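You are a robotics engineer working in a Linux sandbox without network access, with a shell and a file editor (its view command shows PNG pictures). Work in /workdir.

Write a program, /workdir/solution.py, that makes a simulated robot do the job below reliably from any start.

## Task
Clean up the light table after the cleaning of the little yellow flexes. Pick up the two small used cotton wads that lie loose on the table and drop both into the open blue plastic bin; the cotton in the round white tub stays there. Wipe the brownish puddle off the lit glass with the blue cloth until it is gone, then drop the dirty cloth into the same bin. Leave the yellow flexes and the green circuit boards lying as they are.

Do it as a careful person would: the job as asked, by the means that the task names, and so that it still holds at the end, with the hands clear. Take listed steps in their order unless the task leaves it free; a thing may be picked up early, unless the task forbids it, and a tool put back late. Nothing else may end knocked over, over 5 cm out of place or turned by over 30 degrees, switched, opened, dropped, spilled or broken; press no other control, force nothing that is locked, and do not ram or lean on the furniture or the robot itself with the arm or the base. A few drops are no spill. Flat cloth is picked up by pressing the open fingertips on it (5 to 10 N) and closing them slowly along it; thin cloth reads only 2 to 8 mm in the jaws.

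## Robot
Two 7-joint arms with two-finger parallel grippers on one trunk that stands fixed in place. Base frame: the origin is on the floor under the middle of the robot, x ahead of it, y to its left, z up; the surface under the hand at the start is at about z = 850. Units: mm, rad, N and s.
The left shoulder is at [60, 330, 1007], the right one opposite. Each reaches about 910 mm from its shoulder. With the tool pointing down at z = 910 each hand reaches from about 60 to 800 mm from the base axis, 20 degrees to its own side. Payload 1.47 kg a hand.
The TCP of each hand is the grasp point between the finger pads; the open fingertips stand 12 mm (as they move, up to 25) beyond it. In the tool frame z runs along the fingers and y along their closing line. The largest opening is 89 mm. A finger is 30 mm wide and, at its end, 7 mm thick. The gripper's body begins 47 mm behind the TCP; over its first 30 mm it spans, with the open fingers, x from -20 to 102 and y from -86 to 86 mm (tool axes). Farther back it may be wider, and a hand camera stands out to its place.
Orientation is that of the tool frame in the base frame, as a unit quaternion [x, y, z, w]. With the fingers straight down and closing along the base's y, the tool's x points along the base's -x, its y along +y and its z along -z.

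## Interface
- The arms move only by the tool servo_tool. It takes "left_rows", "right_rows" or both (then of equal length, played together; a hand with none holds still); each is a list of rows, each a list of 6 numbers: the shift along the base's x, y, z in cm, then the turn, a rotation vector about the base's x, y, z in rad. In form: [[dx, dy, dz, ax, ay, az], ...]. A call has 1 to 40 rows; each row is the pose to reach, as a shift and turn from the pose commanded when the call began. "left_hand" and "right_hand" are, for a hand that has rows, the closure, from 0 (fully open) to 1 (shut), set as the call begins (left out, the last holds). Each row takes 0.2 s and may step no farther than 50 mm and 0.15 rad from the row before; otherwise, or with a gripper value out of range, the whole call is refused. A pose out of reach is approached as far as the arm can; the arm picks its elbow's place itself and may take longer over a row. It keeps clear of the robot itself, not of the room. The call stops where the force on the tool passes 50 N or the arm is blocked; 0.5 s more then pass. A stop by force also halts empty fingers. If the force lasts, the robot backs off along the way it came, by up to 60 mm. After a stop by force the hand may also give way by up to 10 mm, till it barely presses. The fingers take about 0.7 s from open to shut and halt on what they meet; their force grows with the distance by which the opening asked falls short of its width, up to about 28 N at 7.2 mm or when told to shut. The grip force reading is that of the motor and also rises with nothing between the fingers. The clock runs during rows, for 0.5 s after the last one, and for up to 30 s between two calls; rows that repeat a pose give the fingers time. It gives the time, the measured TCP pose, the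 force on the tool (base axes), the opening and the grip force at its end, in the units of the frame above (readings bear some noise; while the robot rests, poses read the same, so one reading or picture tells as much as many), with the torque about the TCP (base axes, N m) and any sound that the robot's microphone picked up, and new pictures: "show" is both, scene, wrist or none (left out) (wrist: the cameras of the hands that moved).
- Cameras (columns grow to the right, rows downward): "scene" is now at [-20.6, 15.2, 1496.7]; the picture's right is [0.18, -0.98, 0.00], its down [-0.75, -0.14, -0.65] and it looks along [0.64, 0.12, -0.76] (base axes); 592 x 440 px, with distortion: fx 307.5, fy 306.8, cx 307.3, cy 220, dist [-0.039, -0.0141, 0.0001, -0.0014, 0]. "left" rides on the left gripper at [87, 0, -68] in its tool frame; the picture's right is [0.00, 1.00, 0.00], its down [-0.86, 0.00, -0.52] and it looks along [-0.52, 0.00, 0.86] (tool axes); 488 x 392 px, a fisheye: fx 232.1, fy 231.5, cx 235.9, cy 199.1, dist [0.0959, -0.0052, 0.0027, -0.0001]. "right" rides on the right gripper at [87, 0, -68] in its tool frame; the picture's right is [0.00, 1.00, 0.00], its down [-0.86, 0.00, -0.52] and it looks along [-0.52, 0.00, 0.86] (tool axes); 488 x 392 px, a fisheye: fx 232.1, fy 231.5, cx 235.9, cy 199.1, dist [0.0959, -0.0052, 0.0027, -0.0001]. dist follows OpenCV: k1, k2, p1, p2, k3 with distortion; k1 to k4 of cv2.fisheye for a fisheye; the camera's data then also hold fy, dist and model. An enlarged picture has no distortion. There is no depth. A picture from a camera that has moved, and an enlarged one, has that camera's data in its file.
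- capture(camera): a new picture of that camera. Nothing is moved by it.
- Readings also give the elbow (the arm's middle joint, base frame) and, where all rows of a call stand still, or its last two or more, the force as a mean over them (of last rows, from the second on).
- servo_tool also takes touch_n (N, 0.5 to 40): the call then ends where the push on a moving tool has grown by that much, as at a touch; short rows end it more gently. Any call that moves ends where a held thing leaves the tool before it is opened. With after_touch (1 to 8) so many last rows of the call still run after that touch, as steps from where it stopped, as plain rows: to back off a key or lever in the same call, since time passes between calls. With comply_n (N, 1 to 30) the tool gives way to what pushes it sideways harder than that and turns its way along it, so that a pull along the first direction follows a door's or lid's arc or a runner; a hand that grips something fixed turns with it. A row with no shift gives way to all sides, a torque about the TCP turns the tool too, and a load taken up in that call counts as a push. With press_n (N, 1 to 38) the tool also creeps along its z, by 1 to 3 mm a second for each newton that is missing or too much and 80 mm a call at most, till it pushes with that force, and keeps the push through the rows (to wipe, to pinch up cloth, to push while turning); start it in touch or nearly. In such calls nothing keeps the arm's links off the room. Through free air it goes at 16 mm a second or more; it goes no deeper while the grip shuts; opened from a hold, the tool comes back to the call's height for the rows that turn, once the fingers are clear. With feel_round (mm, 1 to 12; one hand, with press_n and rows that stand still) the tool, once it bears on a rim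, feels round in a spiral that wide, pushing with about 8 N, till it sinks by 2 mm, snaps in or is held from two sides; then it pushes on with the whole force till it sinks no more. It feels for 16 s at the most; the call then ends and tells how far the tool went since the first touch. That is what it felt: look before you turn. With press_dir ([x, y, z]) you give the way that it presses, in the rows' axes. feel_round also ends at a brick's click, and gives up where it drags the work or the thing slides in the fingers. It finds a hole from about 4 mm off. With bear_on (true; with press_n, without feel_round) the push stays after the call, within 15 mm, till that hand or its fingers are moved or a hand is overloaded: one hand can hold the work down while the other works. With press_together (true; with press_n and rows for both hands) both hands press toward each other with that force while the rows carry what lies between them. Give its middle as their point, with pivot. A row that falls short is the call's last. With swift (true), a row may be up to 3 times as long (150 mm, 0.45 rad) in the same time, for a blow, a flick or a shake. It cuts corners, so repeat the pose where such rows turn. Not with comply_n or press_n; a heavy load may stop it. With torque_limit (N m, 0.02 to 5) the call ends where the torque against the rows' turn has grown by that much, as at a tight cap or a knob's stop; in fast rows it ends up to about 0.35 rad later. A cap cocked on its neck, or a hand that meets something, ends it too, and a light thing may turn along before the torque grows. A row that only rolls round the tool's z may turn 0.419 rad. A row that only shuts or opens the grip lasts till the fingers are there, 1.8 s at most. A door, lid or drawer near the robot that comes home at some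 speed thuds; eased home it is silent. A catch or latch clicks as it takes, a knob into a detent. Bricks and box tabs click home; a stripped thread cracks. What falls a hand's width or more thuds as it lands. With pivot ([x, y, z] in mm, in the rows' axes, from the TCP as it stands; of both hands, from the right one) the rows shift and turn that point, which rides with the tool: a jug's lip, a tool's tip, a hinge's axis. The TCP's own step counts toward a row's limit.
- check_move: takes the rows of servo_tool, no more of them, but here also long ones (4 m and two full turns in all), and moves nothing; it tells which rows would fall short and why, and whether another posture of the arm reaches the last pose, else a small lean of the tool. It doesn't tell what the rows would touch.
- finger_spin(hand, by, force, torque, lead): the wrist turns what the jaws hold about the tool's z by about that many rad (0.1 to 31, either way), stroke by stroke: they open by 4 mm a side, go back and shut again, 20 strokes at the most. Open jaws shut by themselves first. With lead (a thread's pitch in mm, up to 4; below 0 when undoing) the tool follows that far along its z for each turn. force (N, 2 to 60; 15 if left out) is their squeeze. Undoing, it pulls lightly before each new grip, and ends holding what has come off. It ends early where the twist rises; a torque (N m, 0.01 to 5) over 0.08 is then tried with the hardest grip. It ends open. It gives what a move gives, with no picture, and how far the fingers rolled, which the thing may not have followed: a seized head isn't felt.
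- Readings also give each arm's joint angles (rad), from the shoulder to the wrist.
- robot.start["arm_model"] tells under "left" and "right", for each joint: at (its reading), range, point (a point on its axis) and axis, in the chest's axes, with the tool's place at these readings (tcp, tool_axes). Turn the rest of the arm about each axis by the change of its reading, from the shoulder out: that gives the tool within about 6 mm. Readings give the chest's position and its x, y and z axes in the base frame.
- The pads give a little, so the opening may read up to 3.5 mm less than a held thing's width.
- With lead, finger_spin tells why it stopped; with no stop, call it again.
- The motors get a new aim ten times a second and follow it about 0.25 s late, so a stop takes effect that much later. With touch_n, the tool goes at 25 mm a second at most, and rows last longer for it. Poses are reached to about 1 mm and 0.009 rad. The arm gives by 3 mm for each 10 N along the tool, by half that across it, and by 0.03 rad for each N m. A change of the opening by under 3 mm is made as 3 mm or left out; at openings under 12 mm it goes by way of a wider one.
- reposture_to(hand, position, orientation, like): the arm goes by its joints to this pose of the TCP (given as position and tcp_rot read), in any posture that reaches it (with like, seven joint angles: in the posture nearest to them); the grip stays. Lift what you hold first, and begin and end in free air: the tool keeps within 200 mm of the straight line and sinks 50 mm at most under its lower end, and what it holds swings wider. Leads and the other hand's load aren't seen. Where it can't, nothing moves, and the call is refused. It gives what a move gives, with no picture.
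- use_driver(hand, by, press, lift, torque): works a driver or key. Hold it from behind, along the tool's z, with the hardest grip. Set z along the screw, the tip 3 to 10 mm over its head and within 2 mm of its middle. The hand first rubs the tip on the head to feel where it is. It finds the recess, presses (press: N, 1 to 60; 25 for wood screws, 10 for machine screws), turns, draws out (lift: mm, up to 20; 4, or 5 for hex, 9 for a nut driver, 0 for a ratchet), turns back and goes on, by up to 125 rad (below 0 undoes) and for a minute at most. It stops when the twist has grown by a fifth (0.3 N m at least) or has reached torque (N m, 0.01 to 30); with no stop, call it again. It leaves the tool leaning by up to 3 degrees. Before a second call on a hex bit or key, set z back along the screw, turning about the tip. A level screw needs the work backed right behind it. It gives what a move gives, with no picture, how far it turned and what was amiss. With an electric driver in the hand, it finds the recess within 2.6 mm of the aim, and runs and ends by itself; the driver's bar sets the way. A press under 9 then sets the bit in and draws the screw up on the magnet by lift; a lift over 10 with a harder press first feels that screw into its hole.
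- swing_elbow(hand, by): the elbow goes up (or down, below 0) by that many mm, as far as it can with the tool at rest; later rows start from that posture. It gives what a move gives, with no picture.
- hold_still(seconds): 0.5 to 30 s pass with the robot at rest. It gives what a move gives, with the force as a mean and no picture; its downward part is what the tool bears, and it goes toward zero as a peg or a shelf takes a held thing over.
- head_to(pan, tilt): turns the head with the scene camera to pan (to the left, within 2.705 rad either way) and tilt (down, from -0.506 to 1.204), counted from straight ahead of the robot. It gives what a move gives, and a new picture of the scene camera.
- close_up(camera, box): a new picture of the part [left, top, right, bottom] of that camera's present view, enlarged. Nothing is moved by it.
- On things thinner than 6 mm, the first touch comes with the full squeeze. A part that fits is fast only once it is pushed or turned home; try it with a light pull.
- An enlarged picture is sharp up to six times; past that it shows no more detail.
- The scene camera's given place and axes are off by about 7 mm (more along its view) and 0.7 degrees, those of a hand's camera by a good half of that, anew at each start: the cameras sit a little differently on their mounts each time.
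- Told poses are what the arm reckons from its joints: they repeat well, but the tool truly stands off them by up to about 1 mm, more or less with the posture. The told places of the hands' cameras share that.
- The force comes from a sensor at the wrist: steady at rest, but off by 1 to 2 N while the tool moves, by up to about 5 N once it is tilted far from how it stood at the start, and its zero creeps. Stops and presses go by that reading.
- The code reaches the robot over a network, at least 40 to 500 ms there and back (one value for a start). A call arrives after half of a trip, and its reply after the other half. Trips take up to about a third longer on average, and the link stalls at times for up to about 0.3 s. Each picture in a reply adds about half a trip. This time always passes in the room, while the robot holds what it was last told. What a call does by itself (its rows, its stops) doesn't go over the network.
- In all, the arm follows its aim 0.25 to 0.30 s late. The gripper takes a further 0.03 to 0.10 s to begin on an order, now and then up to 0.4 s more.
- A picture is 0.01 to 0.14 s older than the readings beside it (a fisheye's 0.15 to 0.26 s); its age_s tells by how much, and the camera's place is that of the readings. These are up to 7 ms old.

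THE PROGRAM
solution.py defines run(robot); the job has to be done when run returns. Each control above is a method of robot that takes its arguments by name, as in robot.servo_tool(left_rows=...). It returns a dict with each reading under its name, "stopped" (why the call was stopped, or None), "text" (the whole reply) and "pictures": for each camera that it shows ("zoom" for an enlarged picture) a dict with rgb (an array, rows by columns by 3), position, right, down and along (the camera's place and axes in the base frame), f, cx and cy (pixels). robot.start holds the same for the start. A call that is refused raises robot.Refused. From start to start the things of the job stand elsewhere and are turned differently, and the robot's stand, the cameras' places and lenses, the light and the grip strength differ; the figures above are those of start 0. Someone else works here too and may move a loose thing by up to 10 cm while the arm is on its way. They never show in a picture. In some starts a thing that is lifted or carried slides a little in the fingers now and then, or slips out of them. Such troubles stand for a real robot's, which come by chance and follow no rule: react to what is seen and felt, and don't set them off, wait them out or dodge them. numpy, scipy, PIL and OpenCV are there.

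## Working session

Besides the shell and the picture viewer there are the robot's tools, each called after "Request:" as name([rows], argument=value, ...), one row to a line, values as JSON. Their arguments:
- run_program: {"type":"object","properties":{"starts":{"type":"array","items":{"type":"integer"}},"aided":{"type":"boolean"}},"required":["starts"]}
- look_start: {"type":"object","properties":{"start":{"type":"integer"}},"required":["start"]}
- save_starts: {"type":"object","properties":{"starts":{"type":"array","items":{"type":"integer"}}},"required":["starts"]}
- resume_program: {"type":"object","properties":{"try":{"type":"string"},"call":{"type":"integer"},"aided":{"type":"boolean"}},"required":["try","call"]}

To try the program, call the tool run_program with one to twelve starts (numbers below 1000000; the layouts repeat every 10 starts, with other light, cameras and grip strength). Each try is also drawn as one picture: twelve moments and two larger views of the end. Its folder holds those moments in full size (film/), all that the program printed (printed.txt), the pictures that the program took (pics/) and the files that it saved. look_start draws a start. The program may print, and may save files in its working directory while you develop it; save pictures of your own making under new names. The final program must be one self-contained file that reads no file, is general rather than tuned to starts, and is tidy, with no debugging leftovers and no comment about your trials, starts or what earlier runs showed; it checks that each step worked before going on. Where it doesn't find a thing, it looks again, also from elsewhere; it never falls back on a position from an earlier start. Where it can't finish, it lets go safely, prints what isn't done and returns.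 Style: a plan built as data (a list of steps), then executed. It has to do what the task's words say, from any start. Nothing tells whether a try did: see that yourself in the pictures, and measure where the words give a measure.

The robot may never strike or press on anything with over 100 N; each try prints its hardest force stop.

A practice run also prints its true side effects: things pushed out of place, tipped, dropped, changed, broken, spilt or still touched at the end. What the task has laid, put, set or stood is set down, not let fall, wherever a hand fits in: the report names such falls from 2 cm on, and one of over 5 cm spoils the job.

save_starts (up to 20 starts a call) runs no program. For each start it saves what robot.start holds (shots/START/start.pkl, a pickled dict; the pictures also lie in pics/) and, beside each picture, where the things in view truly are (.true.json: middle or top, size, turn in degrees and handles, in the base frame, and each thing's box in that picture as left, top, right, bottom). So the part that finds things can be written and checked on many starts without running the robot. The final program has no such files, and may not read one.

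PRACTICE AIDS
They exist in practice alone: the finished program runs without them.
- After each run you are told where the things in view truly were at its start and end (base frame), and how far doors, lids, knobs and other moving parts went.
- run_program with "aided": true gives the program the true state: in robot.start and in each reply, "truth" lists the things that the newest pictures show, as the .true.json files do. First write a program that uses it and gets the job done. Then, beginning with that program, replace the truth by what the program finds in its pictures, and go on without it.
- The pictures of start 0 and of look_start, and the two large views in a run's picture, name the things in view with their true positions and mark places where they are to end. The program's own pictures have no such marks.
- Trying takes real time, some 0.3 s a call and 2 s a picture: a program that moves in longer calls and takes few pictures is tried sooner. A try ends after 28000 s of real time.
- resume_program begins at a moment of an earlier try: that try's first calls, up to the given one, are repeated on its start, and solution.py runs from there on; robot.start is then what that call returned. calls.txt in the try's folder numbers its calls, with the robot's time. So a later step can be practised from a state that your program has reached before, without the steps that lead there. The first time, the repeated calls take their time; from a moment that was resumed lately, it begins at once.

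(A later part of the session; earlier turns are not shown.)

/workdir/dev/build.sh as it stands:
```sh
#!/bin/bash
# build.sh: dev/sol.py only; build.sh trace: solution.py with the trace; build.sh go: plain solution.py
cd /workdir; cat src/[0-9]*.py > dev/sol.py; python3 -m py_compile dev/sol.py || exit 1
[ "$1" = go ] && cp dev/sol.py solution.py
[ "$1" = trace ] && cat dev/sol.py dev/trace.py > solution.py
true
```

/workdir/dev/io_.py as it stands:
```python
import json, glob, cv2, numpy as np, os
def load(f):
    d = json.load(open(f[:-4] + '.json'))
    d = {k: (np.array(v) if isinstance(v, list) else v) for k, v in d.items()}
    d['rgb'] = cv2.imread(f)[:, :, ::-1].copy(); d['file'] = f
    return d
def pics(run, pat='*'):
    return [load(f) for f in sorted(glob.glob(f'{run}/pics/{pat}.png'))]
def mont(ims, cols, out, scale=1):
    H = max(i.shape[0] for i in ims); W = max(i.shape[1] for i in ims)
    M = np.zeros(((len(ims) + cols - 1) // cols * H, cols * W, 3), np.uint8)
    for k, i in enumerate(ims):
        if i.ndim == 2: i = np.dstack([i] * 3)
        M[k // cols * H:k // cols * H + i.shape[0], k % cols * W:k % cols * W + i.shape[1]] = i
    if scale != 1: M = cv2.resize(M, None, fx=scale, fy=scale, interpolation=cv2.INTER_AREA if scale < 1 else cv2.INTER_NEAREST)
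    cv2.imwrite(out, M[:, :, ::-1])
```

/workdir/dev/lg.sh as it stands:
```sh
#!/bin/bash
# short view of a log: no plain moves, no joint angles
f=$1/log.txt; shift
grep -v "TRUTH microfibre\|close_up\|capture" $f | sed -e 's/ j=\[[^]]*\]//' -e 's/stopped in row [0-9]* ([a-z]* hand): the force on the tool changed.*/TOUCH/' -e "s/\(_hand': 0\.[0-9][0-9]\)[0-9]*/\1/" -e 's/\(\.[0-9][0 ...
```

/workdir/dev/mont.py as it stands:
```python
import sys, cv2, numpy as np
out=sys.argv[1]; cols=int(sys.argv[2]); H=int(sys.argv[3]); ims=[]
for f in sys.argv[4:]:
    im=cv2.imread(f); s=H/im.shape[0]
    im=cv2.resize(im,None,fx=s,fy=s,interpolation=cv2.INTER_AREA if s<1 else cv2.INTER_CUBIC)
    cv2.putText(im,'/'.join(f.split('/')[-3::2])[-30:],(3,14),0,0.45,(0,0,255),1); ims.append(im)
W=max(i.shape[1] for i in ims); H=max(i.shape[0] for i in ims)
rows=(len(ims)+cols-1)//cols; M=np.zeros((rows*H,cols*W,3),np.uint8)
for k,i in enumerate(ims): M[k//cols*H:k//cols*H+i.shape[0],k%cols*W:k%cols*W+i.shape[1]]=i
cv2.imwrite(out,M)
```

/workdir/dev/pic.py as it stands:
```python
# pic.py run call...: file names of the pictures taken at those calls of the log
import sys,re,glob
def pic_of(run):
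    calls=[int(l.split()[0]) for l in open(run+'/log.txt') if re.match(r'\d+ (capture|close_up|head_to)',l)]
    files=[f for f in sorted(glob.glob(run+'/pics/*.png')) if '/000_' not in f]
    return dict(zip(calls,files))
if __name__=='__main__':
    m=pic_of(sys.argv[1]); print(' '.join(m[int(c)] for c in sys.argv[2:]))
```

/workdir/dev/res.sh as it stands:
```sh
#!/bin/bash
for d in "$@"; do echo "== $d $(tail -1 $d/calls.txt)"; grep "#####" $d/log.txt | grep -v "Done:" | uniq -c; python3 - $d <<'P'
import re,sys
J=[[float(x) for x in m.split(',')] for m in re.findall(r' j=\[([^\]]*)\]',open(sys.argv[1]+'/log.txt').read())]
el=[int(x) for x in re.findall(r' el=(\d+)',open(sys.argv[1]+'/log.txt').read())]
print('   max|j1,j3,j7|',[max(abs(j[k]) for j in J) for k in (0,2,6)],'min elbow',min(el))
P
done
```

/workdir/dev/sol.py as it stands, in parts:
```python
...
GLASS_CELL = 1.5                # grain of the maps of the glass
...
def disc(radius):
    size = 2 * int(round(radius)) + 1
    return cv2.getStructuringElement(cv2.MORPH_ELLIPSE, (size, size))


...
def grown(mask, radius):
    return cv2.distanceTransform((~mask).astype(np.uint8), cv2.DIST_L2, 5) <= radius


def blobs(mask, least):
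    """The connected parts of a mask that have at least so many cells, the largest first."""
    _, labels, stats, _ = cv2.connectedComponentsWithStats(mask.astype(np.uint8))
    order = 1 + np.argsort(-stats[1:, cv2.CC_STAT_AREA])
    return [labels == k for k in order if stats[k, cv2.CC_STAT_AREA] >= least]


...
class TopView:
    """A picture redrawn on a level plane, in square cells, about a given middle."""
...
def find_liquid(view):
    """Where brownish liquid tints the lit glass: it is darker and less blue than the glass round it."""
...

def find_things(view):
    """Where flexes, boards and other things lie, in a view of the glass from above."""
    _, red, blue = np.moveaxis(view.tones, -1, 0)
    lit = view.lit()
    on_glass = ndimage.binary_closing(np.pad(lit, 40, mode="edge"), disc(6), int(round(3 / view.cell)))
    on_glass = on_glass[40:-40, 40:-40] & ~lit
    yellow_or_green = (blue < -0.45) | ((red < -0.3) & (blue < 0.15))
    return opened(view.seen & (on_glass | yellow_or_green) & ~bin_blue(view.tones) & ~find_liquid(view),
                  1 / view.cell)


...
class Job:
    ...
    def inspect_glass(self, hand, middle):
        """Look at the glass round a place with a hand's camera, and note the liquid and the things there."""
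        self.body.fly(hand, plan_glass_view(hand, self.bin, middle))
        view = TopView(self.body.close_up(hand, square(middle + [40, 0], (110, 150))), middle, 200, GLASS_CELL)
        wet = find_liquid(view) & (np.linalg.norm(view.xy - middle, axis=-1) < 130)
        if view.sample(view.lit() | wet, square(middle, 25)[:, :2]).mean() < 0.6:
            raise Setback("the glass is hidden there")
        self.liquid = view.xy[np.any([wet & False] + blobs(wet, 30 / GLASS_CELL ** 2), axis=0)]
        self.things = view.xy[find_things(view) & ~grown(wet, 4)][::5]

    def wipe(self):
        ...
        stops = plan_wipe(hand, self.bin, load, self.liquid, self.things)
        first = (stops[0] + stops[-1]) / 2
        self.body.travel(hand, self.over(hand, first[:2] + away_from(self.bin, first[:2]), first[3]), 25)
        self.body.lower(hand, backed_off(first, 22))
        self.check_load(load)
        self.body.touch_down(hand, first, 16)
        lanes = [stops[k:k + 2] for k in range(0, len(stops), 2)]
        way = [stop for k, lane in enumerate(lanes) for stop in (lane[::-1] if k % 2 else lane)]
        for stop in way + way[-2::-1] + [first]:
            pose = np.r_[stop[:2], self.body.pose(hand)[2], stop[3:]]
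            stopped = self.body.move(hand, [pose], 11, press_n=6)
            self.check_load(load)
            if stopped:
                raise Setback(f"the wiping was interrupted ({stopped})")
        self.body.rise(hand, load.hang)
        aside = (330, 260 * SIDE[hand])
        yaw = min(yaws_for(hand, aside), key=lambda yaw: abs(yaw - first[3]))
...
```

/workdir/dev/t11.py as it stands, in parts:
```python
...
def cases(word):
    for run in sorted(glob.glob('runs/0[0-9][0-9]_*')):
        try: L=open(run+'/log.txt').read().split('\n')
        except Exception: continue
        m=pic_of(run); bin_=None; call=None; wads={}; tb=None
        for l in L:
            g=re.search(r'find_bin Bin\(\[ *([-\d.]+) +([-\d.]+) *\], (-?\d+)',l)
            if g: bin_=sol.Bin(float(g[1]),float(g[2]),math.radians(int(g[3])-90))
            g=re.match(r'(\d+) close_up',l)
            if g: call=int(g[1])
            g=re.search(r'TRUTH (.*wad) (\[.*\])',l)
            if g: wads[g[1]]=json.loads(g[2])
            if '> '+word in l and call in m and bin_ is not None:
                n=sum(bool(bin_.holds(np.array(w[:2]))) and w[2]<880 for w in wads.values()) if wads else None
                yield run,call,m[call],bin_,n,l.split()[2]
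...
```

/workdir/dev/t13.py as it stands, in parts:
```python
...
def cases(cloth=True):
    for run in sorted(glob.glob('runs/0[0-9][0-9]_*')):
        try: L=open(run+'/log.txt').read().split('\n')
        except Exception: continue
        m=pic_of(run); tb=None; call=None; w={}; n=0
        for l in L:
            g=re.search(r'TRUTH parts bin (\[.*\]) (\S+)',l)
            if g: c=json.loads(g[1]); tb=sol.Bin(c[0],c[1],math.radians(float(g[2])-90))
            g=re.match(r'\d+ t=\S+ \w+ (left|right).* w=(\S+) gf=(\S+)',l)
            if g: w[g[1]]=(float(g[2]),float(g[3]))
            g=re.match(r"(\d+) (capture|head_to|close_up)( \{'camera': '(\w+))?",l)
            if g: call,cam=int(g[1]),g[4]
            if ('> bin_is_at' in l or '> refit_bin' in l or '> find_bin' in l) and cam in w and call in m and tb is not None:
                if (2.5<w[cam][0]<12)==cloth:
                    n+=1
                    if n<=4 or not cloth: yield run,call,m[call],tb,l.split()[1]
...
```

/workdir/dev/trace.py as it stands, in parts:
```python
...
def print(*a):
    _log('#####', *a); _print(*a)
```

View /workdir/view/a.png

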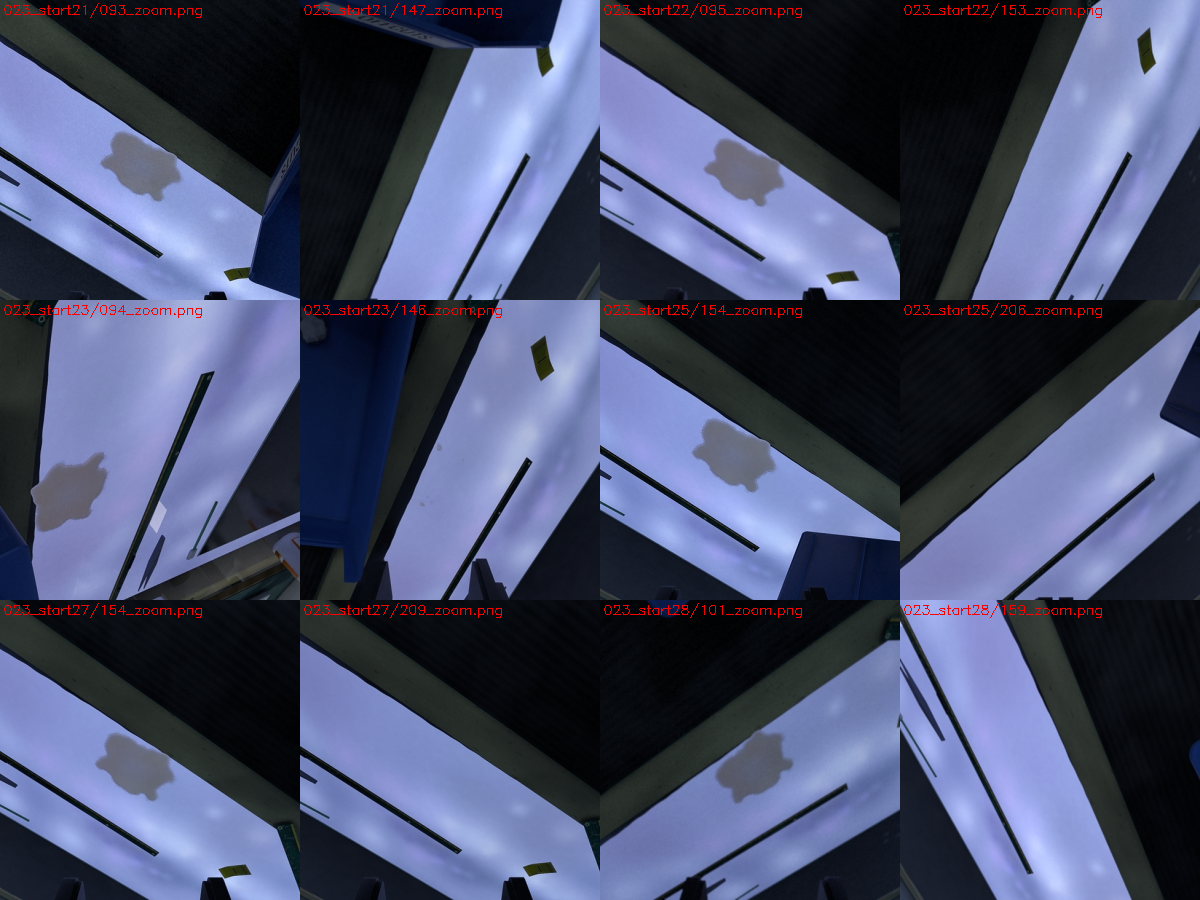

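```bash
cd /workdir; cat > dev/t16.py <<'E'
import sys; sys.path.insert(0,'dev')
from io_ import *
from sol import *
ims=[]
for f in sys.argv[3:]:
    p=load(f); v=TopView(p,(float(sys.argv[1]),float(sys.argv[2])),110,0.5); im=v.rgb.copy(); im[~v.seen]//=2
    w=TopView(p,(float(sys.argv[1]),float(sys.argv[2])),110,1.5); m=cv2.resize(find_liquid(w).astype(np.uint8),None,fx=3,fy=3,interpolation=0)[:440,:440]>0
    im[grown(m,1)&~m]=(255,0,0)
    for x in range(-100,101,50): cv2.putText(im,str(int(float(sys.argv[1]))+x),(0,220+2*x+4),0,0.4,(255,255,0))
    ims.append(im)
mont(ims,3,'view/a.png',1.3)
E
python3 dev/t16.py 550 55 runs/023_start23/pics/094_zoom.png runs/023_start23/pics/146_zoom.png; grep "plan_wipe" runs/023_start23/log.txt | cut -c1-200; W=130 dev/lg.sh runs/023_start23 | sed -n '/plan_wipe/,/inspect/p'; ls runs/023_start23
```

```text
   > plan_wipe [[561.71, 82.3, 877.91, 3.14, -0.22, 0.0], [561.71, 28.3, 877.91, 3.14, -0.22, 0.0], [543.71, 82.3, 877.91, 3.14, -0.22, 0.0], [543.71, 28.3, 877.91, 3.14, -0.22, 0.0]] (5.2s)
   > plan_wipe [[561.71, 82.3, 877.91, 3.14, -0.22, 0.0], [561.71, 28.3, 877.91, 3.14, -0.22, 0.0], [543.71, 82.3, 877.91, 3.14, -
104 t=208.9 servo left n=14 {} p=[ 552.   55. 1100.] [3.14 0.   0.01] F=[-0.4, 0.3, -0.2] w=3.6 gf=8.6 el=1265  
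105 t=209.9 swing left n=0 {} p=[ 552.   55. 1100.] [3.14 0.01 0.01] F=[-0.2, 0.3, -0.2] w=3.6 gf=9.2 el=1265  
106 t=218.7 servo left n=22 {'touch_n': 7} p=[558.  56. 900.] [ 3.15 -0.22 -0.  ] F=[-0.7, 0.2, 0.1] w=3.6 gf=8.8 el=1225  
107 t=221.4 servo left n=17 {'touch_n': 2.5} p=[555.  55. 885.] [ 3.15 -0.22 -0.  ] F=[-0.4, 0.3, 1.7] w=3.6 gf=8.8 el=1224 TOUCH
108 t=222.9 servo left n=4 {'press_n': 6} p=[561.  82. 880.] [ 3.14 -0.22  0.  ] F=[-1.4, -0.8, 3.9] w=3.6 gf=9.1 el=1228  
109 t=224.7 servo left n=6 {'press_n': 6} p=[563.  30. 880.] [ 3.14 -0.21  0.  ] F=[-1.0, 2.4, 6.9] w=3.6 gf=9.7 el=1209  
110 t=226.0 servo left n=3 {'press_n': 6} p=[544.  27. 880.] [ 3.14 -0.22 -0.01] F=[0.7, 0.0, 3.9] w=3.6 gf=9.1 el=1221  
111 t=228.0 servo left n=7 {'press_n': 6} p=[543.  80. 880.] [ 3.14 -0.22 -0.  ] F=[-0.8, -2.2, 6.5] w=3.6 gf=9.8 el=1239  
112 t=229.9 servo left n=6 {'press_n': 6} p=[545.  32. 880.] [ 3.15 -0.22  0.01] F=[-1.0, 2.4, 7.7] w=3.6 gf=8.8 el=1221  
113 t=231.1 servo left n=3 {'press_n': 6} p=[560.  27. 880.] [ 3.14 -0.22 -0.  ] F=[-2.7, 0.8, 8.2] w=3.6 gf=9.0 el=1210  
114 t=233.1 servo left n=7 {'press_n': 6} p=[562.  80. 880.] [ 3.14 -0.22 -0.  ] F=[-1.3, -2.1, 6.7] w=3.6 gf=9.3 el=1228  
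115 t=234.6 servo left n=4 {'press_n': 6} p=[554.  59. 880.] [ 3.15 -0.22  0.  ] F=[0.1, 1.7, 5.5] w=3.6 gf=9.7 el=1225  
116 t=237.8 servo left n=13 {} p=[ 558.   58. 1097.] [ 3.15 -0.01  0.  ] F=[-0.5, 0.2, -0.1] w=3.6 gf=9.1 el=1262  
117 t=241.2 servo left n=14 {} p=[ 330.  260. 1099.] [ 3.15 -0.   -0.  ] F=[-0.8, 0.4, -0.3] w=3.6 gf=9.0 el=1269  
118 t=244.9 servo right n=14 {} p=[ 489.   -2. 1049.] [-1.05  0.27  0.26] F=[-0.4, -0.2, 0.0] w=44.8 gf=0.0 el=1303  
   > inspect_glass None (0.2s)
calls.txt
film
film.png
log.txt
pics
printed.txt
solution.py
```

View /workdir/view/a.png

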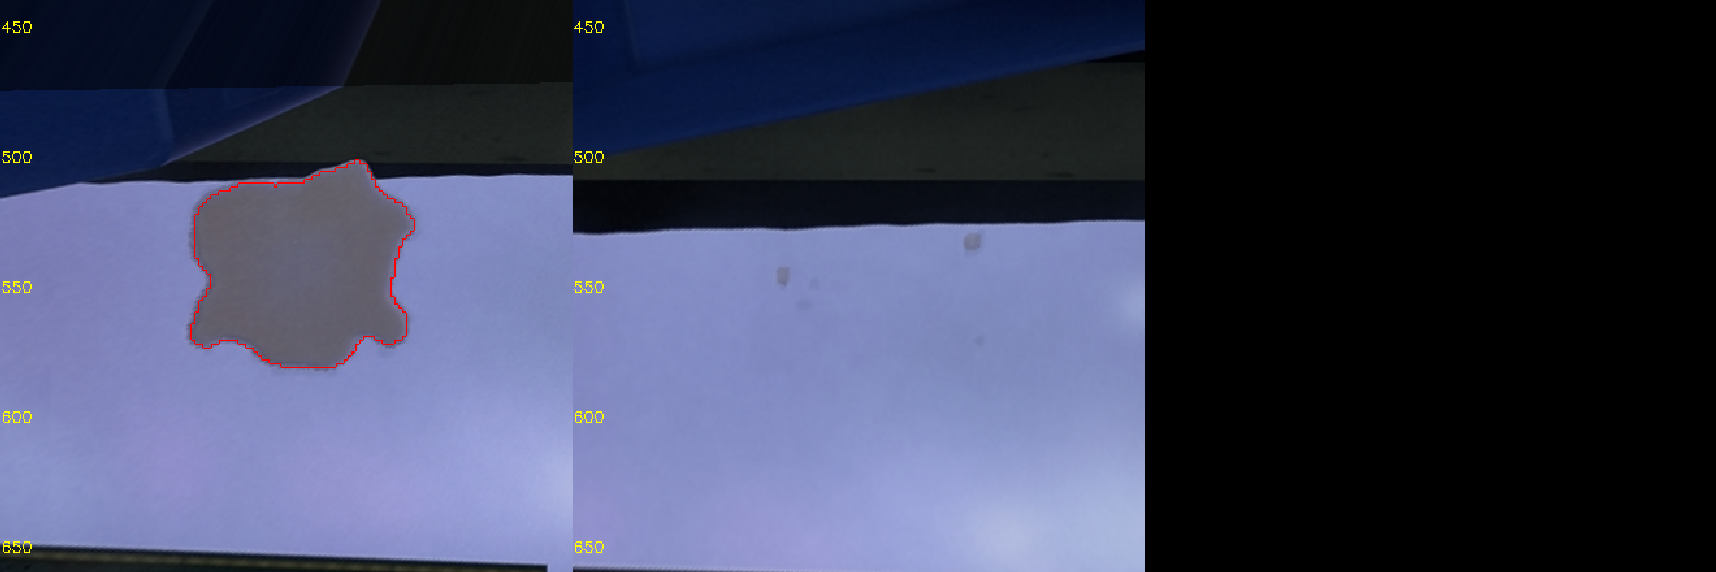

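```bash
cd /workdir; cat > dev/t17.py <<'E'
import sys,re,glob; sys.path.insert(0,'dev')
from io_ import *
from pic import pic_of
from sol import *
def cases():
    for run in sorted(glob.glob('runs/0[0-9][0-9]_*')):
        try: L=open(run+'/log.txt').read().split('\n')
        except Exception: continue
        m=pic_of(run); call=None; mid=None
        for l in L:
            g=re.match(r"(\d+) close_up",l)
            if g: call=int(g[1])
            g=re.search(r'plan_wipe (\[.*\]) \(',l)
            if g and mid is None: mid=np.array(json.loads(g[1]))[:,:2].mean(axis=0)
            if '> inspect_glass None' in l and mid is not None and call in m: yield run,call,m[call],mid
if __name__=='__main__':
  ims=[]
  for run,call,f,mid in cases():
    v=TopView(load(f),mid,100,1.0); light,red,blue=np.moveaxis(v.tones,-1,0)
    lit=v.lit(); inner=~grown(~lit,4)
    a=cv2.morphologyEx(light,cv2.MORPH_BLACKHAT,disc(6)); b=cv2.morphologyEx(blue-red,cv2.MORPH_BLACKHAT,disc(6))
    near=np.linalg.norm(v.xy-mid,axis=-1)<80
    m=inner&near&(a+b>0.07)
    print(run[5:],call,[(int(p.sum()),round(float(a[p].max()),2),round(float(b[p].max()),2)) for p in blobs(m,4)][:8])
    im=v.rgb.copy(); im[grown(m,3)&~grown(m,2)]=(255,0,0); cv2.putText(im,run[5:],(2,12),0,0.4,(255,255,0)); ims.append(im)
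  mont(ims,8,'view/a.png',1)
E
python3 dev/t17.py
```

```text
011_start0 92 []
012_start1 94 []
012_start2 100 []
012_start3 96 []
012_start5 321 []
012_start6 127 []
012_start7 236 []
012_start8 98 [(140, 0.19, 0.14)]
016_start0 102 []
016_start5 165 []
017_start5 110 []
018_start21 218 []
018_start25 158 []
018_start26 104 []
018_start30 101 []
023_start21 118 []
023_start22 120 []
023_start23 119 [(49, 0.18, 0.13), (46, 0.17, 0.13)]
023_start25 174 []
023_start27 174 []
023_start28 131 []
```

View /workdir/view/a.png

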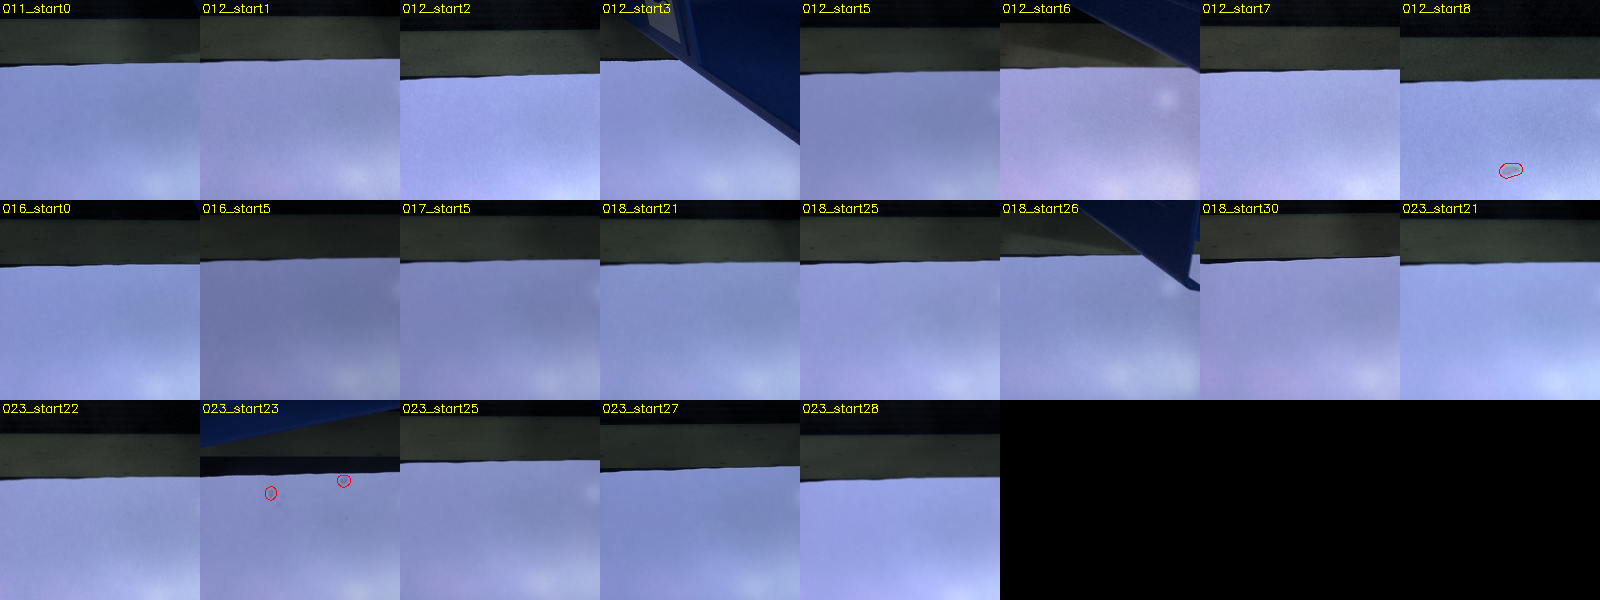

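```bash
cd /workdir; cat > /tmp/e.py <<'E'
import sys; sys.path.insert(0,'dev'); from ed import *
sub(GL,'''def find_things(view):''','''def find_specks(view):
    """Where small, faint rests of liquid are darker and warmer than the lit glass just beside them."""
    light, red, blue = np.moveaxis(view.tones, -1, 0)
    darker, warmer = (cv2.morphologyEx(layer, cv2.MORPH_BLACKHAT, disc(6 / view.cell)) for layer in (light, blue - red))
    return (darker + warmer > 0.08) & (warmer > 0.02) & ~grown(~view.lit(), 4 / view.cell)


def find_things(view):''')
sub(J,'''        wet = find_liquid(view) & (np.linalg.norm(view.xy - middle, axis=-1) < 130)
''','''        off = np.linalg.norm(view.xy - middle, axis=-1)
        wet = (find_liquid(view) & (off < 130)) | (find_specks(view) & (off < 95))
''')
sub(J,"blobs(wet, 30 / GLASS_CELL ** 2)","blobs(wet, 25 / GLASS_CELL ** 2)")
sub(J,"for stop in way + way[-2::-1] + [first]:","for stop in (way + way[-2:0:-1]) * math.ceil(4 / len(lanes)) + [way[0], first]:")
E
python3 /tmp/e.py; dev/build.sh trace; cat > dev/t18.py <<'E'
import sys; sys.path.insert(0,'dev')
from t17 import *
for run,call,f,mid in cases():
    v=TopView(load(f),mid,200,1.5); off=np.linalg.norm(v.xy-mid,axis=-1)
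    m=find_specks(v)&(off<110)
    r=[(int(p.sum()*2.25),v.xy[p].mean(axis=0).round().tolist()) for p in blobs(m,2)]
    if r: print(run,call,mid.round(),r)
E
python3 dev/t18.py
```

```text
runs/012_start8 98 [534. -51.] [(135, [604.0, -41.0])]
runs/023_start23 119 [553.  55.] [(42, [533.0, 98.0]), (42, [546.0, 26.0])]
```

Request:
run_program(starts=[101,103,105,106,110,118])

```text
start 101: the program ran to its end; ended at 286 s after 143 calls; force stops 0; side effects: none; picture: runs/024_start101/film.png
truly, at the start (base frame, mm): used cotton wad middle [530.0, -111.0, 853.0]; parts bin middle [361.0, 245.0, 912.0], turned 22.0 degrees; cotton wad middle [608.0, 210.0, 854.0]; microfibre cloth middle [343.0, -152.0, 851.0], its own corners [[266.0, -78.0, 851.0], [270.0, -225.0, 851.0], [417.0, -225.0, 851.0], [413.0, -78.0, 851.0]], 100% lying open; clear flex box middle [555.0, -310.0, 864.0], turned -90.0 degrees; curled end of the flex middle [573.0, -323.0, 856.0], turned to 1.3 degrees (shut 0.0, open 80.0); middle of the flex middle [572.0, -310.0, 854.0], turned to 0.0 degrees (shut 0.0, open 80.0)
truly, at the end (base frame, mm): used cotton wad middle [396.0, 305.0, 857.0]; parts bin middle [361.0, 245.0, 912.0], turned 22.0 degrees; microfibre cloth middle [363.0, 253.0, 866.0], its own corners [[332.0, 320.0, 856.0], [349.0, 204.0, 855.0], [385.0, 192.0, 857.0], [361.0, 313.0, 857.0]], 33% lying open; driver flex middle [499.0, 614.0, 850.0], turned -18.0 degrees; curled end of the flex middle [539.0, -325.0, 856.0], turned to 1.3 degrees (shut 0.0, open 80.0); middle of the flex middle [512.0, 610.0, 850.0], turned to 0.0 degrees (shut 0.0, open 80.0); curled end of the flex middle [524.0, 606.0, 852.0], turned to 1.3 degrees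 (shut 0.0, open 80.0); middle of the flex middle [540.0, -312.0, 854.0], turned to 0.0 degrees (shut 0.0, open 80.0); driver flex middle [541.0, -299.0, 854.0], turned -94.0 degrees; clear flex box middle [555.0, -310.0, 864.0], turned -90.0 degrees
truly, parts that move: curled end of the flex turns from 0 (shut) to 80 (open) degrees: 1.3 at the start, 1.3 to 1.3 on the way, 1.3 at the end; middle of the flex turns from 0 (shut) to 80 (open) degrees: 0 at the start, 0 to 0 on the way, 0 at the end; middle of the flex turns from 0 (shut) to 80 (open) degrees: 0 at the start, 0 to 0 on the way, 0 at the end; curled end of the flex turns from 0 (shut) to 80 (open) degrees: 1.3 at the start, 1.3 to 1.3 on the way, 1.3 at the end; curled end of the flex turns from 0 (shut) to 80 (open) degrees: 1.3 at the start, 1.3 to 1.3 on the way, 1.3 at the end; middle of the flex turns from 0 (shut) to 80 (open) degrees: 0 at the start, 0 to 0 on the way, 0 at the end; tweezer leg turns from 0 (shut) to 4 (open) degrees: -0 at the start, -0 to -0 on the way, -0 at the end; solvent dish slides from 0 (shut) to 6 (open) mm: -0 at the start, -0 to -0 on the way, -0 at the end
Done: the bin is found.
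Done: the first cotton wad is in the bin.
Done: the second cotton wad is in the bin.
Done: the puddle is wiped off the glass.
Done: the cloth is in the bin.
Done: the hands are clear.

start 103: the program ran to its end; ended at 313 s after 156 calls; force stops 0; side effects: none; picture: runs/024_start103/film.png
truly, at the start (base frame, mm): used cotton wad middle [530.0, -111.0, 853.0]; parts bin middle [380.0, 60.0, 912.0], turned 11.0 degrees; cotton wad middle [608.0, 210.0, 854.0]; microfibre cloth middle [343.0, -152.0, 851.0], its own corners [[266.0, -78.0, 851.0], [270.0, -225.0, 851.0], [417.0, -225.0, 851.0], [413.0, -78.0, 851.0]], 100% lying open; driver flex middle [597.0, 253.0, 850.0], turned -28.0 degrees; middle of the flex middle [608.0, 247.0, 850.0], turned to 0.0 degrees (shut 0.0, open 80.0); curled end of the flex middle [620.0, 241.0, 852.0], turned to 1.3 degrees (shut 0.0, open 80.0); driver flex middle [541.0, -299.0, 854.0], turned -94.0 degrees; clear flex box middle [555.0, -310.0, 864.0], turned -90.0 degrees; curled end of the flex middle [539.0, -325.0, 856.0], turned to 1.3 degrees (shut 0.0, open 80.0); driver flex middle [571.0, -297.0, 854.0], turned -87.0 degrees
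truly, at the end (base frame, mm): parts bin middle [380.0, 60.0, 912.0], turned 11.0 degrees; cotton wad middle [373.0, 3.0, 858.0]; microfibre cloth middle [379.0, 65.0, 867.0], its own corners [[342.0, 120.0, 864.0], [392.0, -3.0, 863.0], [415.0, 29.0, 855.0], [397.0, 128.0, 855.0]], 31% lying open; driver flex middle [499.0, 614.0, 850.0], turned -18.0 degrees; curled end of the flex middle [539.0, -325.0, 856.0], turned to 1.3 degrees (shut 0.0, open 80.0); middle of the flex middle [512.0, 610.0, 850.0], turned to 0.0 degrees (shut 0.0, open 80.0); curled end of the flex middle [525.0, 606.0, 852.0], turned to 1.3 degrees (shut 0.0, open 80.0); middle of the flex middle [540.0, -312.0, 854.0], turned to 0.0 degrees (shut 0.0, open 80.0); driver flex middle [541.0, -299.0, 854.0], turned -94.0 degrees; clear flex box middle [555.0, -310.0, 864.0], turned -90.0 degrees
truly, parts that move: middle of the flex turns from 0 (shut) to 80 (open) degrees: 0 at the start, 0 to 0 on the way, 0 at the end; curled end of the flex turns from 0 (shut) to 80 (open) degrees: 1.3 at the start, 1.3 to 1.3 on the way, 1.3 at the end; curled end of the flex turns from 0 (shut) to 80 (open) degrees: 1.3 at the start, 1.3 to 1.3 on the way, 1.3 at the end; curled end of the flex turns from 0 (shut) to 80 (open) degrees: 1.3 at the start, 1.3 to 1.3 on the way, 1.3 at the end; curled end of the flex turns from 0 (shut) to 80 (open) degrees: 1.3 at the start, 1.3 to 1.3 on the way, 1.3 at the end; tweezer leg turns from 0 (shut) to 4 (open) degrees: -0 at the start, -0 to -0 on the way, -0 at the end; solvent dish slides from 0 (shut) to 6 (open) mm: -0 at the start, -0 to -0 on the way, -0 at the end; dispenser lid turns from 0 (shut) to 115 (open) degrees: 115 at the start, 115 to 115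 on the way, 115 at the end
Done: the bin is found.
Done: the first cotton wad is in the bin.
Done: the second cotton wad is in the bin.
Done: the puddle is wiped off the glass.
Done: the cloth is in the bin.
Done: the hands are clear.

start 105: the program ran to its end; ended at 308 s after 144 calls; force stops 0; side effects: none; picture: runs/024_start105/film.png
truly, at the start (base frame, mm): used cotton wad middle [530.0, -61.0, 853.0]; parts bin middle [572.0, 355.0, 912.0], turned -141.0 degrees; cotton wad middle [666.0, 250.0, 854.0]; microfibre cloth middle [343.0, -102.0, 851.0], its own corners [[266.0, -28.0, 851.0], [270.0, -175.0, 851.0], [417.0, -175.0, 851.0], [413.0, -28.0, 851.0]], 100% lying open
truly, at the end (base frame, mm): parts bin middle [572.0, 355.0, 912.0], turned -141.0 degrees; cotton wad middle [588.0, 345.0, 859.0]; microfibre cloth middle [572.0, 351.0, 867.0], its own corners [[517.0, 402.0, 855.0], [594.0, 292.0, 855.0], [633.0, 340.0, 855.0], [576.0, 404.0, 855.0]], 35% lying open
truly, parts that move: curled end of the flex turns from 0 (shut) to 80 (open) degrees: 1.3 at the start, 1.3 to 1.3 on the way, 1.3 at the end; middle of the flex turns from 0 (shut) to 80 (open) degrees: 0 at the start, 0 to 0 on the way, 0 at the end; tweezer leg turns from 0 (shut) to 4 (open) degrees: -0 at the start, -0 to -0 on the way, -0 at the end; middle of the flex turns from 0 (shut) to 80 (open) degrees: 0 at the start, 0 to 0 on the way, 0 at the end; middle of the flex turns from 0 (shut) to 80 (open) degrees: 0 at the start, 0 to 0 on the way, 0 at the end; curled end of the flex turns from 0 (shut) to 80 (open) degrees: 1.3 at the start, 1.3 to 1.3 on the way, 1.3 at the end; curled end of the flex turns from 0 (shut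) to 80 (open) degrees: 1.3 at the start, 1.3 to 1.3 on the way, 1.3 at the end; solvent dish slides from 0 (shut) to 6 (open) mm: -0 at the start, -0 to -0 on the way, -0 at the end
Done: the bin is found.
Done: the first cotton wad is in the bin.
Done: the second cotton wad is in the bin.
Done: the puddle is wiped off the glass.
Done: the cloth is in the bin.
Done: the hands are clear.

start 106: the program ran to its end; ended at 400 s after 180 calls; force stops 0; side effects: none; picture: runs/024_start106/film.png
truly, at the start (base frame, mm): used cotton wad middle [530.0, -111.0, 853.0]; parts bin middle [334.0, 76.0, 912.0], turned 81.0 degrees; cotton wad middle [608.0, 210.0, 854.0]; microfibre cloth middle [343.0, -152.0, 851.0], its own corners [[266.0, -78.0, 851.0], [270.0, -225.0, 851.0], [417.0, -225.0, 851.0], [413.0, -78.0, 851.0]], 100% lying open; driver flex middle [541.0, -299.0, 854.0], turned -94.0 degrees
truly, at the end (base frame, mm): parts bin middle [334.0, 76.0, 912.0], turned 81.0 degrees; cotton wad middle [380.0, 63.0, 860.0]; microfibre cloth middle [323.0, 79.0, 866.0], its own corners [[270.0, 50.0, 855.0], [371.0, 40.0, 862.0], [381.0, 105.0, 855.0], [255.0, 89.0, 857.0]], 33% lying open; driver flex middle [499.0, 614.0, 850.0], turned -18.0 degrees; curled end of the flex middle [539.0, -325.0, 856.0], turned to 1.3 degrees (shut 0.0, open 80.0); middle of the flex middle [512.0, 610.0, 850.0], turned to 0.0 degrees (shut 0.0, open 80.0); curled end of the flex middle [524.0, 606.0, 852.0], turned to 1.3 degrees (shut 0.0, open 80.0); middle of the flex middle [540.0, -312.0, 854.0], turned to 0.0 degrees (shut 0.0, open 80.0); driver flex middle [541.0, -299.0, 854.0], turned -94.0 degrees; clear flex box middle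 [555.0, -310.0, 864.0], turned -90.0 degrees
truly, parts that move: middle of the flex turns from 0 (shut) to 80 (open) degrees: 0 at the start, 0 to 0 on the way, 0 at the end; curled end of the flex turns from 0 (shut) to 80 (open) degrees: 1.3 at the start, 1.3 to 1.3 on the way, 1.3 at the end; curled end of the flex turns from 0 (shut) to 80 (open) degrees: 1.3 at the start, 1.3 to 1.3 on the way, 1.3 at the end; curled end of the flex turns from 0 (shut) to 80 (open) degrees: 1.3 at the start, 1.3 to 1.3 on the way, 1.3 at the end; tweezer leg turns from 0 (shut) to 4 (open) degrees: -0 at the start, -0 to -0 on the way, -0 at the end; solvent dish slides from 0 (shut) to 6 (open) mm: -0 at the start, -0 to -0 on the way, -0 at the end; dispenser lid turns from 0 (shut) to 115 (open) degrees: 115 at the start, 115 to 115 on the way, 115 at the end; middle of the flex turns from 0 (shut) to 80 (open) degrees: 0 at the start, 0 to 0 on the way, 0 at the end
Done: the bin is found.
Done: the first cotton wad is in the bin.
Done: the second cotton wad is in the bin.
Setback: some of the puddle is left.
Done: the puddle is wiped off the glass.
Done: the cloth is in the bin.
Done: the hands are clear.

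start 110: the program ran to its end; ended at 306 s after 152 calls; force stops 0; side effects: none; picture: runs/024_start110/film.png
truly, at the start (base frame, mm): used cotton wad middle [530.0, -161.0, 853.0]; parts bin middle [331.0, 151.0, 912.0], turned 96.0 degrees; cotton wad middle [608.0, 160.0, 854.0]; microfibre cloth middle [343.0, -202.0, 851.0], its own corners [[266.0, -128.0, 851.0], [270.0, -275.0, 851.0], [417.0, -275.0, 851.0], [413.0, -128.0, 851.0]], 100% lying open; driver flex middle [597.0, 204.0, 850.0], turned -28.0 degrees; middle of the flex middle [608.0, 197.0, 850.0], turned to 0.0 degrees (shut 0.0, open 80.0)
truly, at the end (base frame, mm): used cotton wad middle [291.0, 142.0, 858.0]; parts bin middle [331.0, 151.0, 912.0], turned 96.0 degrees; cotton wad middle [369.0, 125.0, 860.0]; microfibre cloth middle [323.0, 152.0, 864.0], its own corners [[250.0, 181.0, 855.0], [262.0, 121.0, 855.0], [350.0, 108.0, 855.0], [375.0, 171.0, 855.0]], 40% lying open; driver flex middle [499.0, 564.0, 850.0], turned -18.0 degrees; middle of the flex middle [512.0, 560.0, 850.0], turned to 0.0 degrees (shut 0.0, open 80.0); curled end of the flex middle [539.0, -375.0, 856.0], turned to 1.3 degrees (shut 0.0, open 80.0); curled end of the flex middle [524.0, 556.0, 852.0], turned to 1.3 degrees (shut 0.0, open 80.0); middle of the flex middle [540.0, -362.0, 854.0], turned to 0.0 degrees (shut 0.0, open 80.0); driver flex middle [541.0, -349.0, 854.0], turned -94.0 degrees; clear flex box middle [555.0, -360.0, 864.0], turned -90.0 degrees; curled end of the flex middle [573.0, -373.0, 856.0], turned to 1.3 degrees (shut 0.0, open 80.0); middle of the flex middle [572.0, -360.0, 854.0], turned to 0.0 degrees (shut 0.0, open 80.0); driver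 flex middle [571.0, -347.0, 854.0], turned -87.0 degrees
truly, parts that move: middle of the flex turns from 0 (shut) to 80 (open) degrees: 0 at the start, 0 to 0 on the way, 0 at the end; curled end of the flex turns from 0 (shut) to 80 (open) degrees: 1.3 at the start, 1.3 to 1.3 on the way, 1.3 at the end; middle of the flex turns from 0 (shut) to 80 (open) degrees: 0 at the start, 0 to 0 on the way, 0 at the end; curled end of the flex turns from 0 (shut) to 80 (open) degrees: 1.3 at the start, 1.3 to 1.3 on the way, 1.3 at the end; curled end of the flex turns from 0 (shut) to 80 (open) degrees: 1.3 at the start, 1.3 to 1.3 on the way, 1.3 at the end; curled end of the flex turns from 0 (shut) to 80 (open) degrees: 1.3 at the start, 1.3 to 1.3 on the way, 1.3 at the end; middle of the flex turns from 0 (shut) to 80 (open) degrees: 0 at the start, 0 to 0 on the way, 0 at the end; middle of the flex turns from 0 (shut) to 80 (open) degrees: 0 at the start, 0 to 0 on the way, 0 at the end
Done: the bin is found.
Done: the first cotton wad is in the bin.
Done: the second cotton wad is in the bin.
Done: the puddle is wiped off the glass.
Done: the cloth is in the bin.
Done: the hands are clear.

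start 118: the program ran to its end; ended at 288 s after 135 calls; force stops 0; side effects: none; picture: runs/024_start118/film.png
truly, at the start (base frame, mm): used cotton wad middle [530.0, -211.0, 853.0]; parts bin middle [262.0, 62.0, 912.0], turned 8.0 degrees; cotton wad middle [608.0, 110.0, 854.0]; microfibre cloth middle [343.0, -252.0, 851.0], its own corners [[266.0, -178.0, 851.0], [270.0, -325.0, 851.0], [417.0, -325.0, 851.0], [413.0, -178.0, 851.0]], 100% lying open; driver flex middle [597.0, 153.0, 850.0], turned -28.0 degrees; middle of the flex middle [608.0, 147.0, 850.0], turned to 0.0 degrees (shut 0.0, open 80.0); curled end of the flex middle [620.0, 141.0, 852.0], turned to 1.3 degrees (shut 0.0, open 80.0)
truly, at the end (base frame, mm): used cotton wad middle [275.0, 123.0, 859.0]; parts bin middle [262.0, 62.0, 912.0], turned 8.0 degrees; cotton wad middle [269.0, 38.0, 858.0]; microfibre cloth middle [254.0, 73.0, 865.0], its own corners [[244.0, -3.0, 855.0], [285.0, 30.0, 864.0], [296.0, 142.0, 855.0], [228.0, 114.0, 858.0]], 40% lying open; driver flex middle [499.0, 514.0, 850.0], turned -18.0 degrees; middle of the flex middle [512.0, 510.0, 850.0], turned to 0.0 degrees (shut 0.0, open 80.0); curled end of the flex middle [525.0, 506.0, 852.0], turned to 1.3 degrees (shut 0.0, open 80.0); curled end of the flex middle [539.0, -425.0, 856.0], turned to 1.3 degrees (shut 0.0, open 80.0); middle of the flex middle [540.0, -412.0, 854.0], turned to 0.0 degrees (shut 0.0, open 80.0); driver flex middle [541.0, -399.0, 854.0], turned -94.0 degrees; clear flex box middle [555.0, -410.0, 864.0], turned -90.0 degrees; curled end of the flex middle [573.0, -423.0, 856.0], turned to 1.3 degrees (shut 0.0, open 80.0); middle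 of the flex middle [572.0, -410.0, 854.0], turned to 0.0 degrees (shut 0.0, open 80.0); driver flex middle [571.0, -397.0, 854.0], turned -87.0 degrees; notched circuit board middle [564.0, 522.0, 851.0], turned -79.0 degrees
truly, parts that move: middle of the flex turns from 0 (shut) to 80 (open) degrees: 0 at the start, 0 to 0 on the way, 0 at the end; curled end of the flex turns from 0 (shut) to 80 (open) degrees: 1.3 at the start, 1.3 to 1.3 on the way, 1.3 at the end; middle of the flex turns from 0 (shut) to 80 (open) degrees: 0 at the start, 0 to 0 on the way, 0 at the end; curled end of the flex turns from 0 (shut) to 80 (open) degrees: 1.3 at the start, 1.3 to 1.3 on the way, 1.3 at the end; curled end of the flex turns from 0 (shut) to 80 (open) degrees: 1.3 at the start, 1.3 to 1.3 on the way, 1.3 at the end; middle of the flex turns from 0 (shut) to 80 (open) degrees: 0 at the start, 0 to 0 on the way, 0 at the end; curled end of the flex turns from 0 (shut) to 80 (open) degrees: 1.3 at the start, 1.3 to 1.3 on the way, 1.3 at the end; middle of the flex turns from 0 (shut) to 80 (open) degrees: 0 at the start, 0 to 0 on the way, 0 at the end
Done: the bin is found.
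Done: the first cotton wad is in the bin.
Done: the second cotton wad is in the bin.
Done: the puddle is wiped off the glass.
Done: the cloth is in the bin.
Done: the hands are clear.
```

```bash
cd /workdir; dev/res.sh runs/024_*; grep -h "wads_on_floor" runs/024_*/log.txt | tr -d '\n'; echo; cat > dev/after.sh <<'E'
#!/bin/bash
# the after-wipe close-ups and the last picture of the bin, per run
F=""; for d in "$@"; do
 for c in $(sed -n '/plan_wipe/,$p' $d/log.txt | grep -B1 "> inspect_glass" | grep close_up | cut -d' ' -f1); do F="$F $(python3 dev/pic.py $d $c)"; done
 c=$(grep -B1 "> wads_on_floor" $d/log.txt | grep close_up | cut -d' ' -f1 | tail -1); F="$F $(python3 dev/pic.py $d $c)"
 c=$(grep -B1 "> cloth_on_floor" $d/log.txt | grep close_up | cut -d' ' -f1 | tail -1); F="$F $(python3 dev/pic.py $d $c)"
done; python3 dev/mont.py view/a.png 6 ${H:-270} $F
E
chmod +x dev/after.sh; dev/after.sh runs/024_*
```

```text
== runs/024_start101 143 286.0 s swing_elbow
   max|j1,j3,j7| [1.0, 0.9, 1.9] min elbow 1169
== runs/024_start103 156 312.7 s swing_elbow
   max|j1,j3,j7| [0.8, 1.1, 1.6] min elbow 1198
== runs/024_start105 144 307.9 s servo_tool
   max|j1,j3,j7| [0.7, 0.8, 2.4] min elbow 1199
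== runs/024_start106 179 399.7 s reposture_to
      1 ##### Setback: some of the puddle is left.
   max|j1,j3,j7| [3.0, 3.0, 2.3] min elbow 1049
== runs/024_start110 152 305.7 s reposture_to
   max|j1,j3,j7| [3.0, 2.8, 2.2] min elbow 1129
== runs/024_start118 135 287.4 s servo_tool
   max|j1,j3,j7| [1.1, 1.0, 2.0] min elbow 1196
   > wads_on_floor 1 (0.0s)   > wads_on_floor 2 (0.0s)   > wads_on_floor 1 (0.0s)   > wads_on_floor 2 (0.1s)   > wads_on_floor 1 (0.0s)   > wads_on_floor 2 (0.1s)   > wads_on_floor 1 (0.0s)   > wads_on_floor 2 (0.1s)   > wads_on_floor 1 (0.1s)   > wads_on_floor 2 (0.1s)   > wads_on_floor 1 (0.0s)   > wads_on_floor 2 (0.1s)
```

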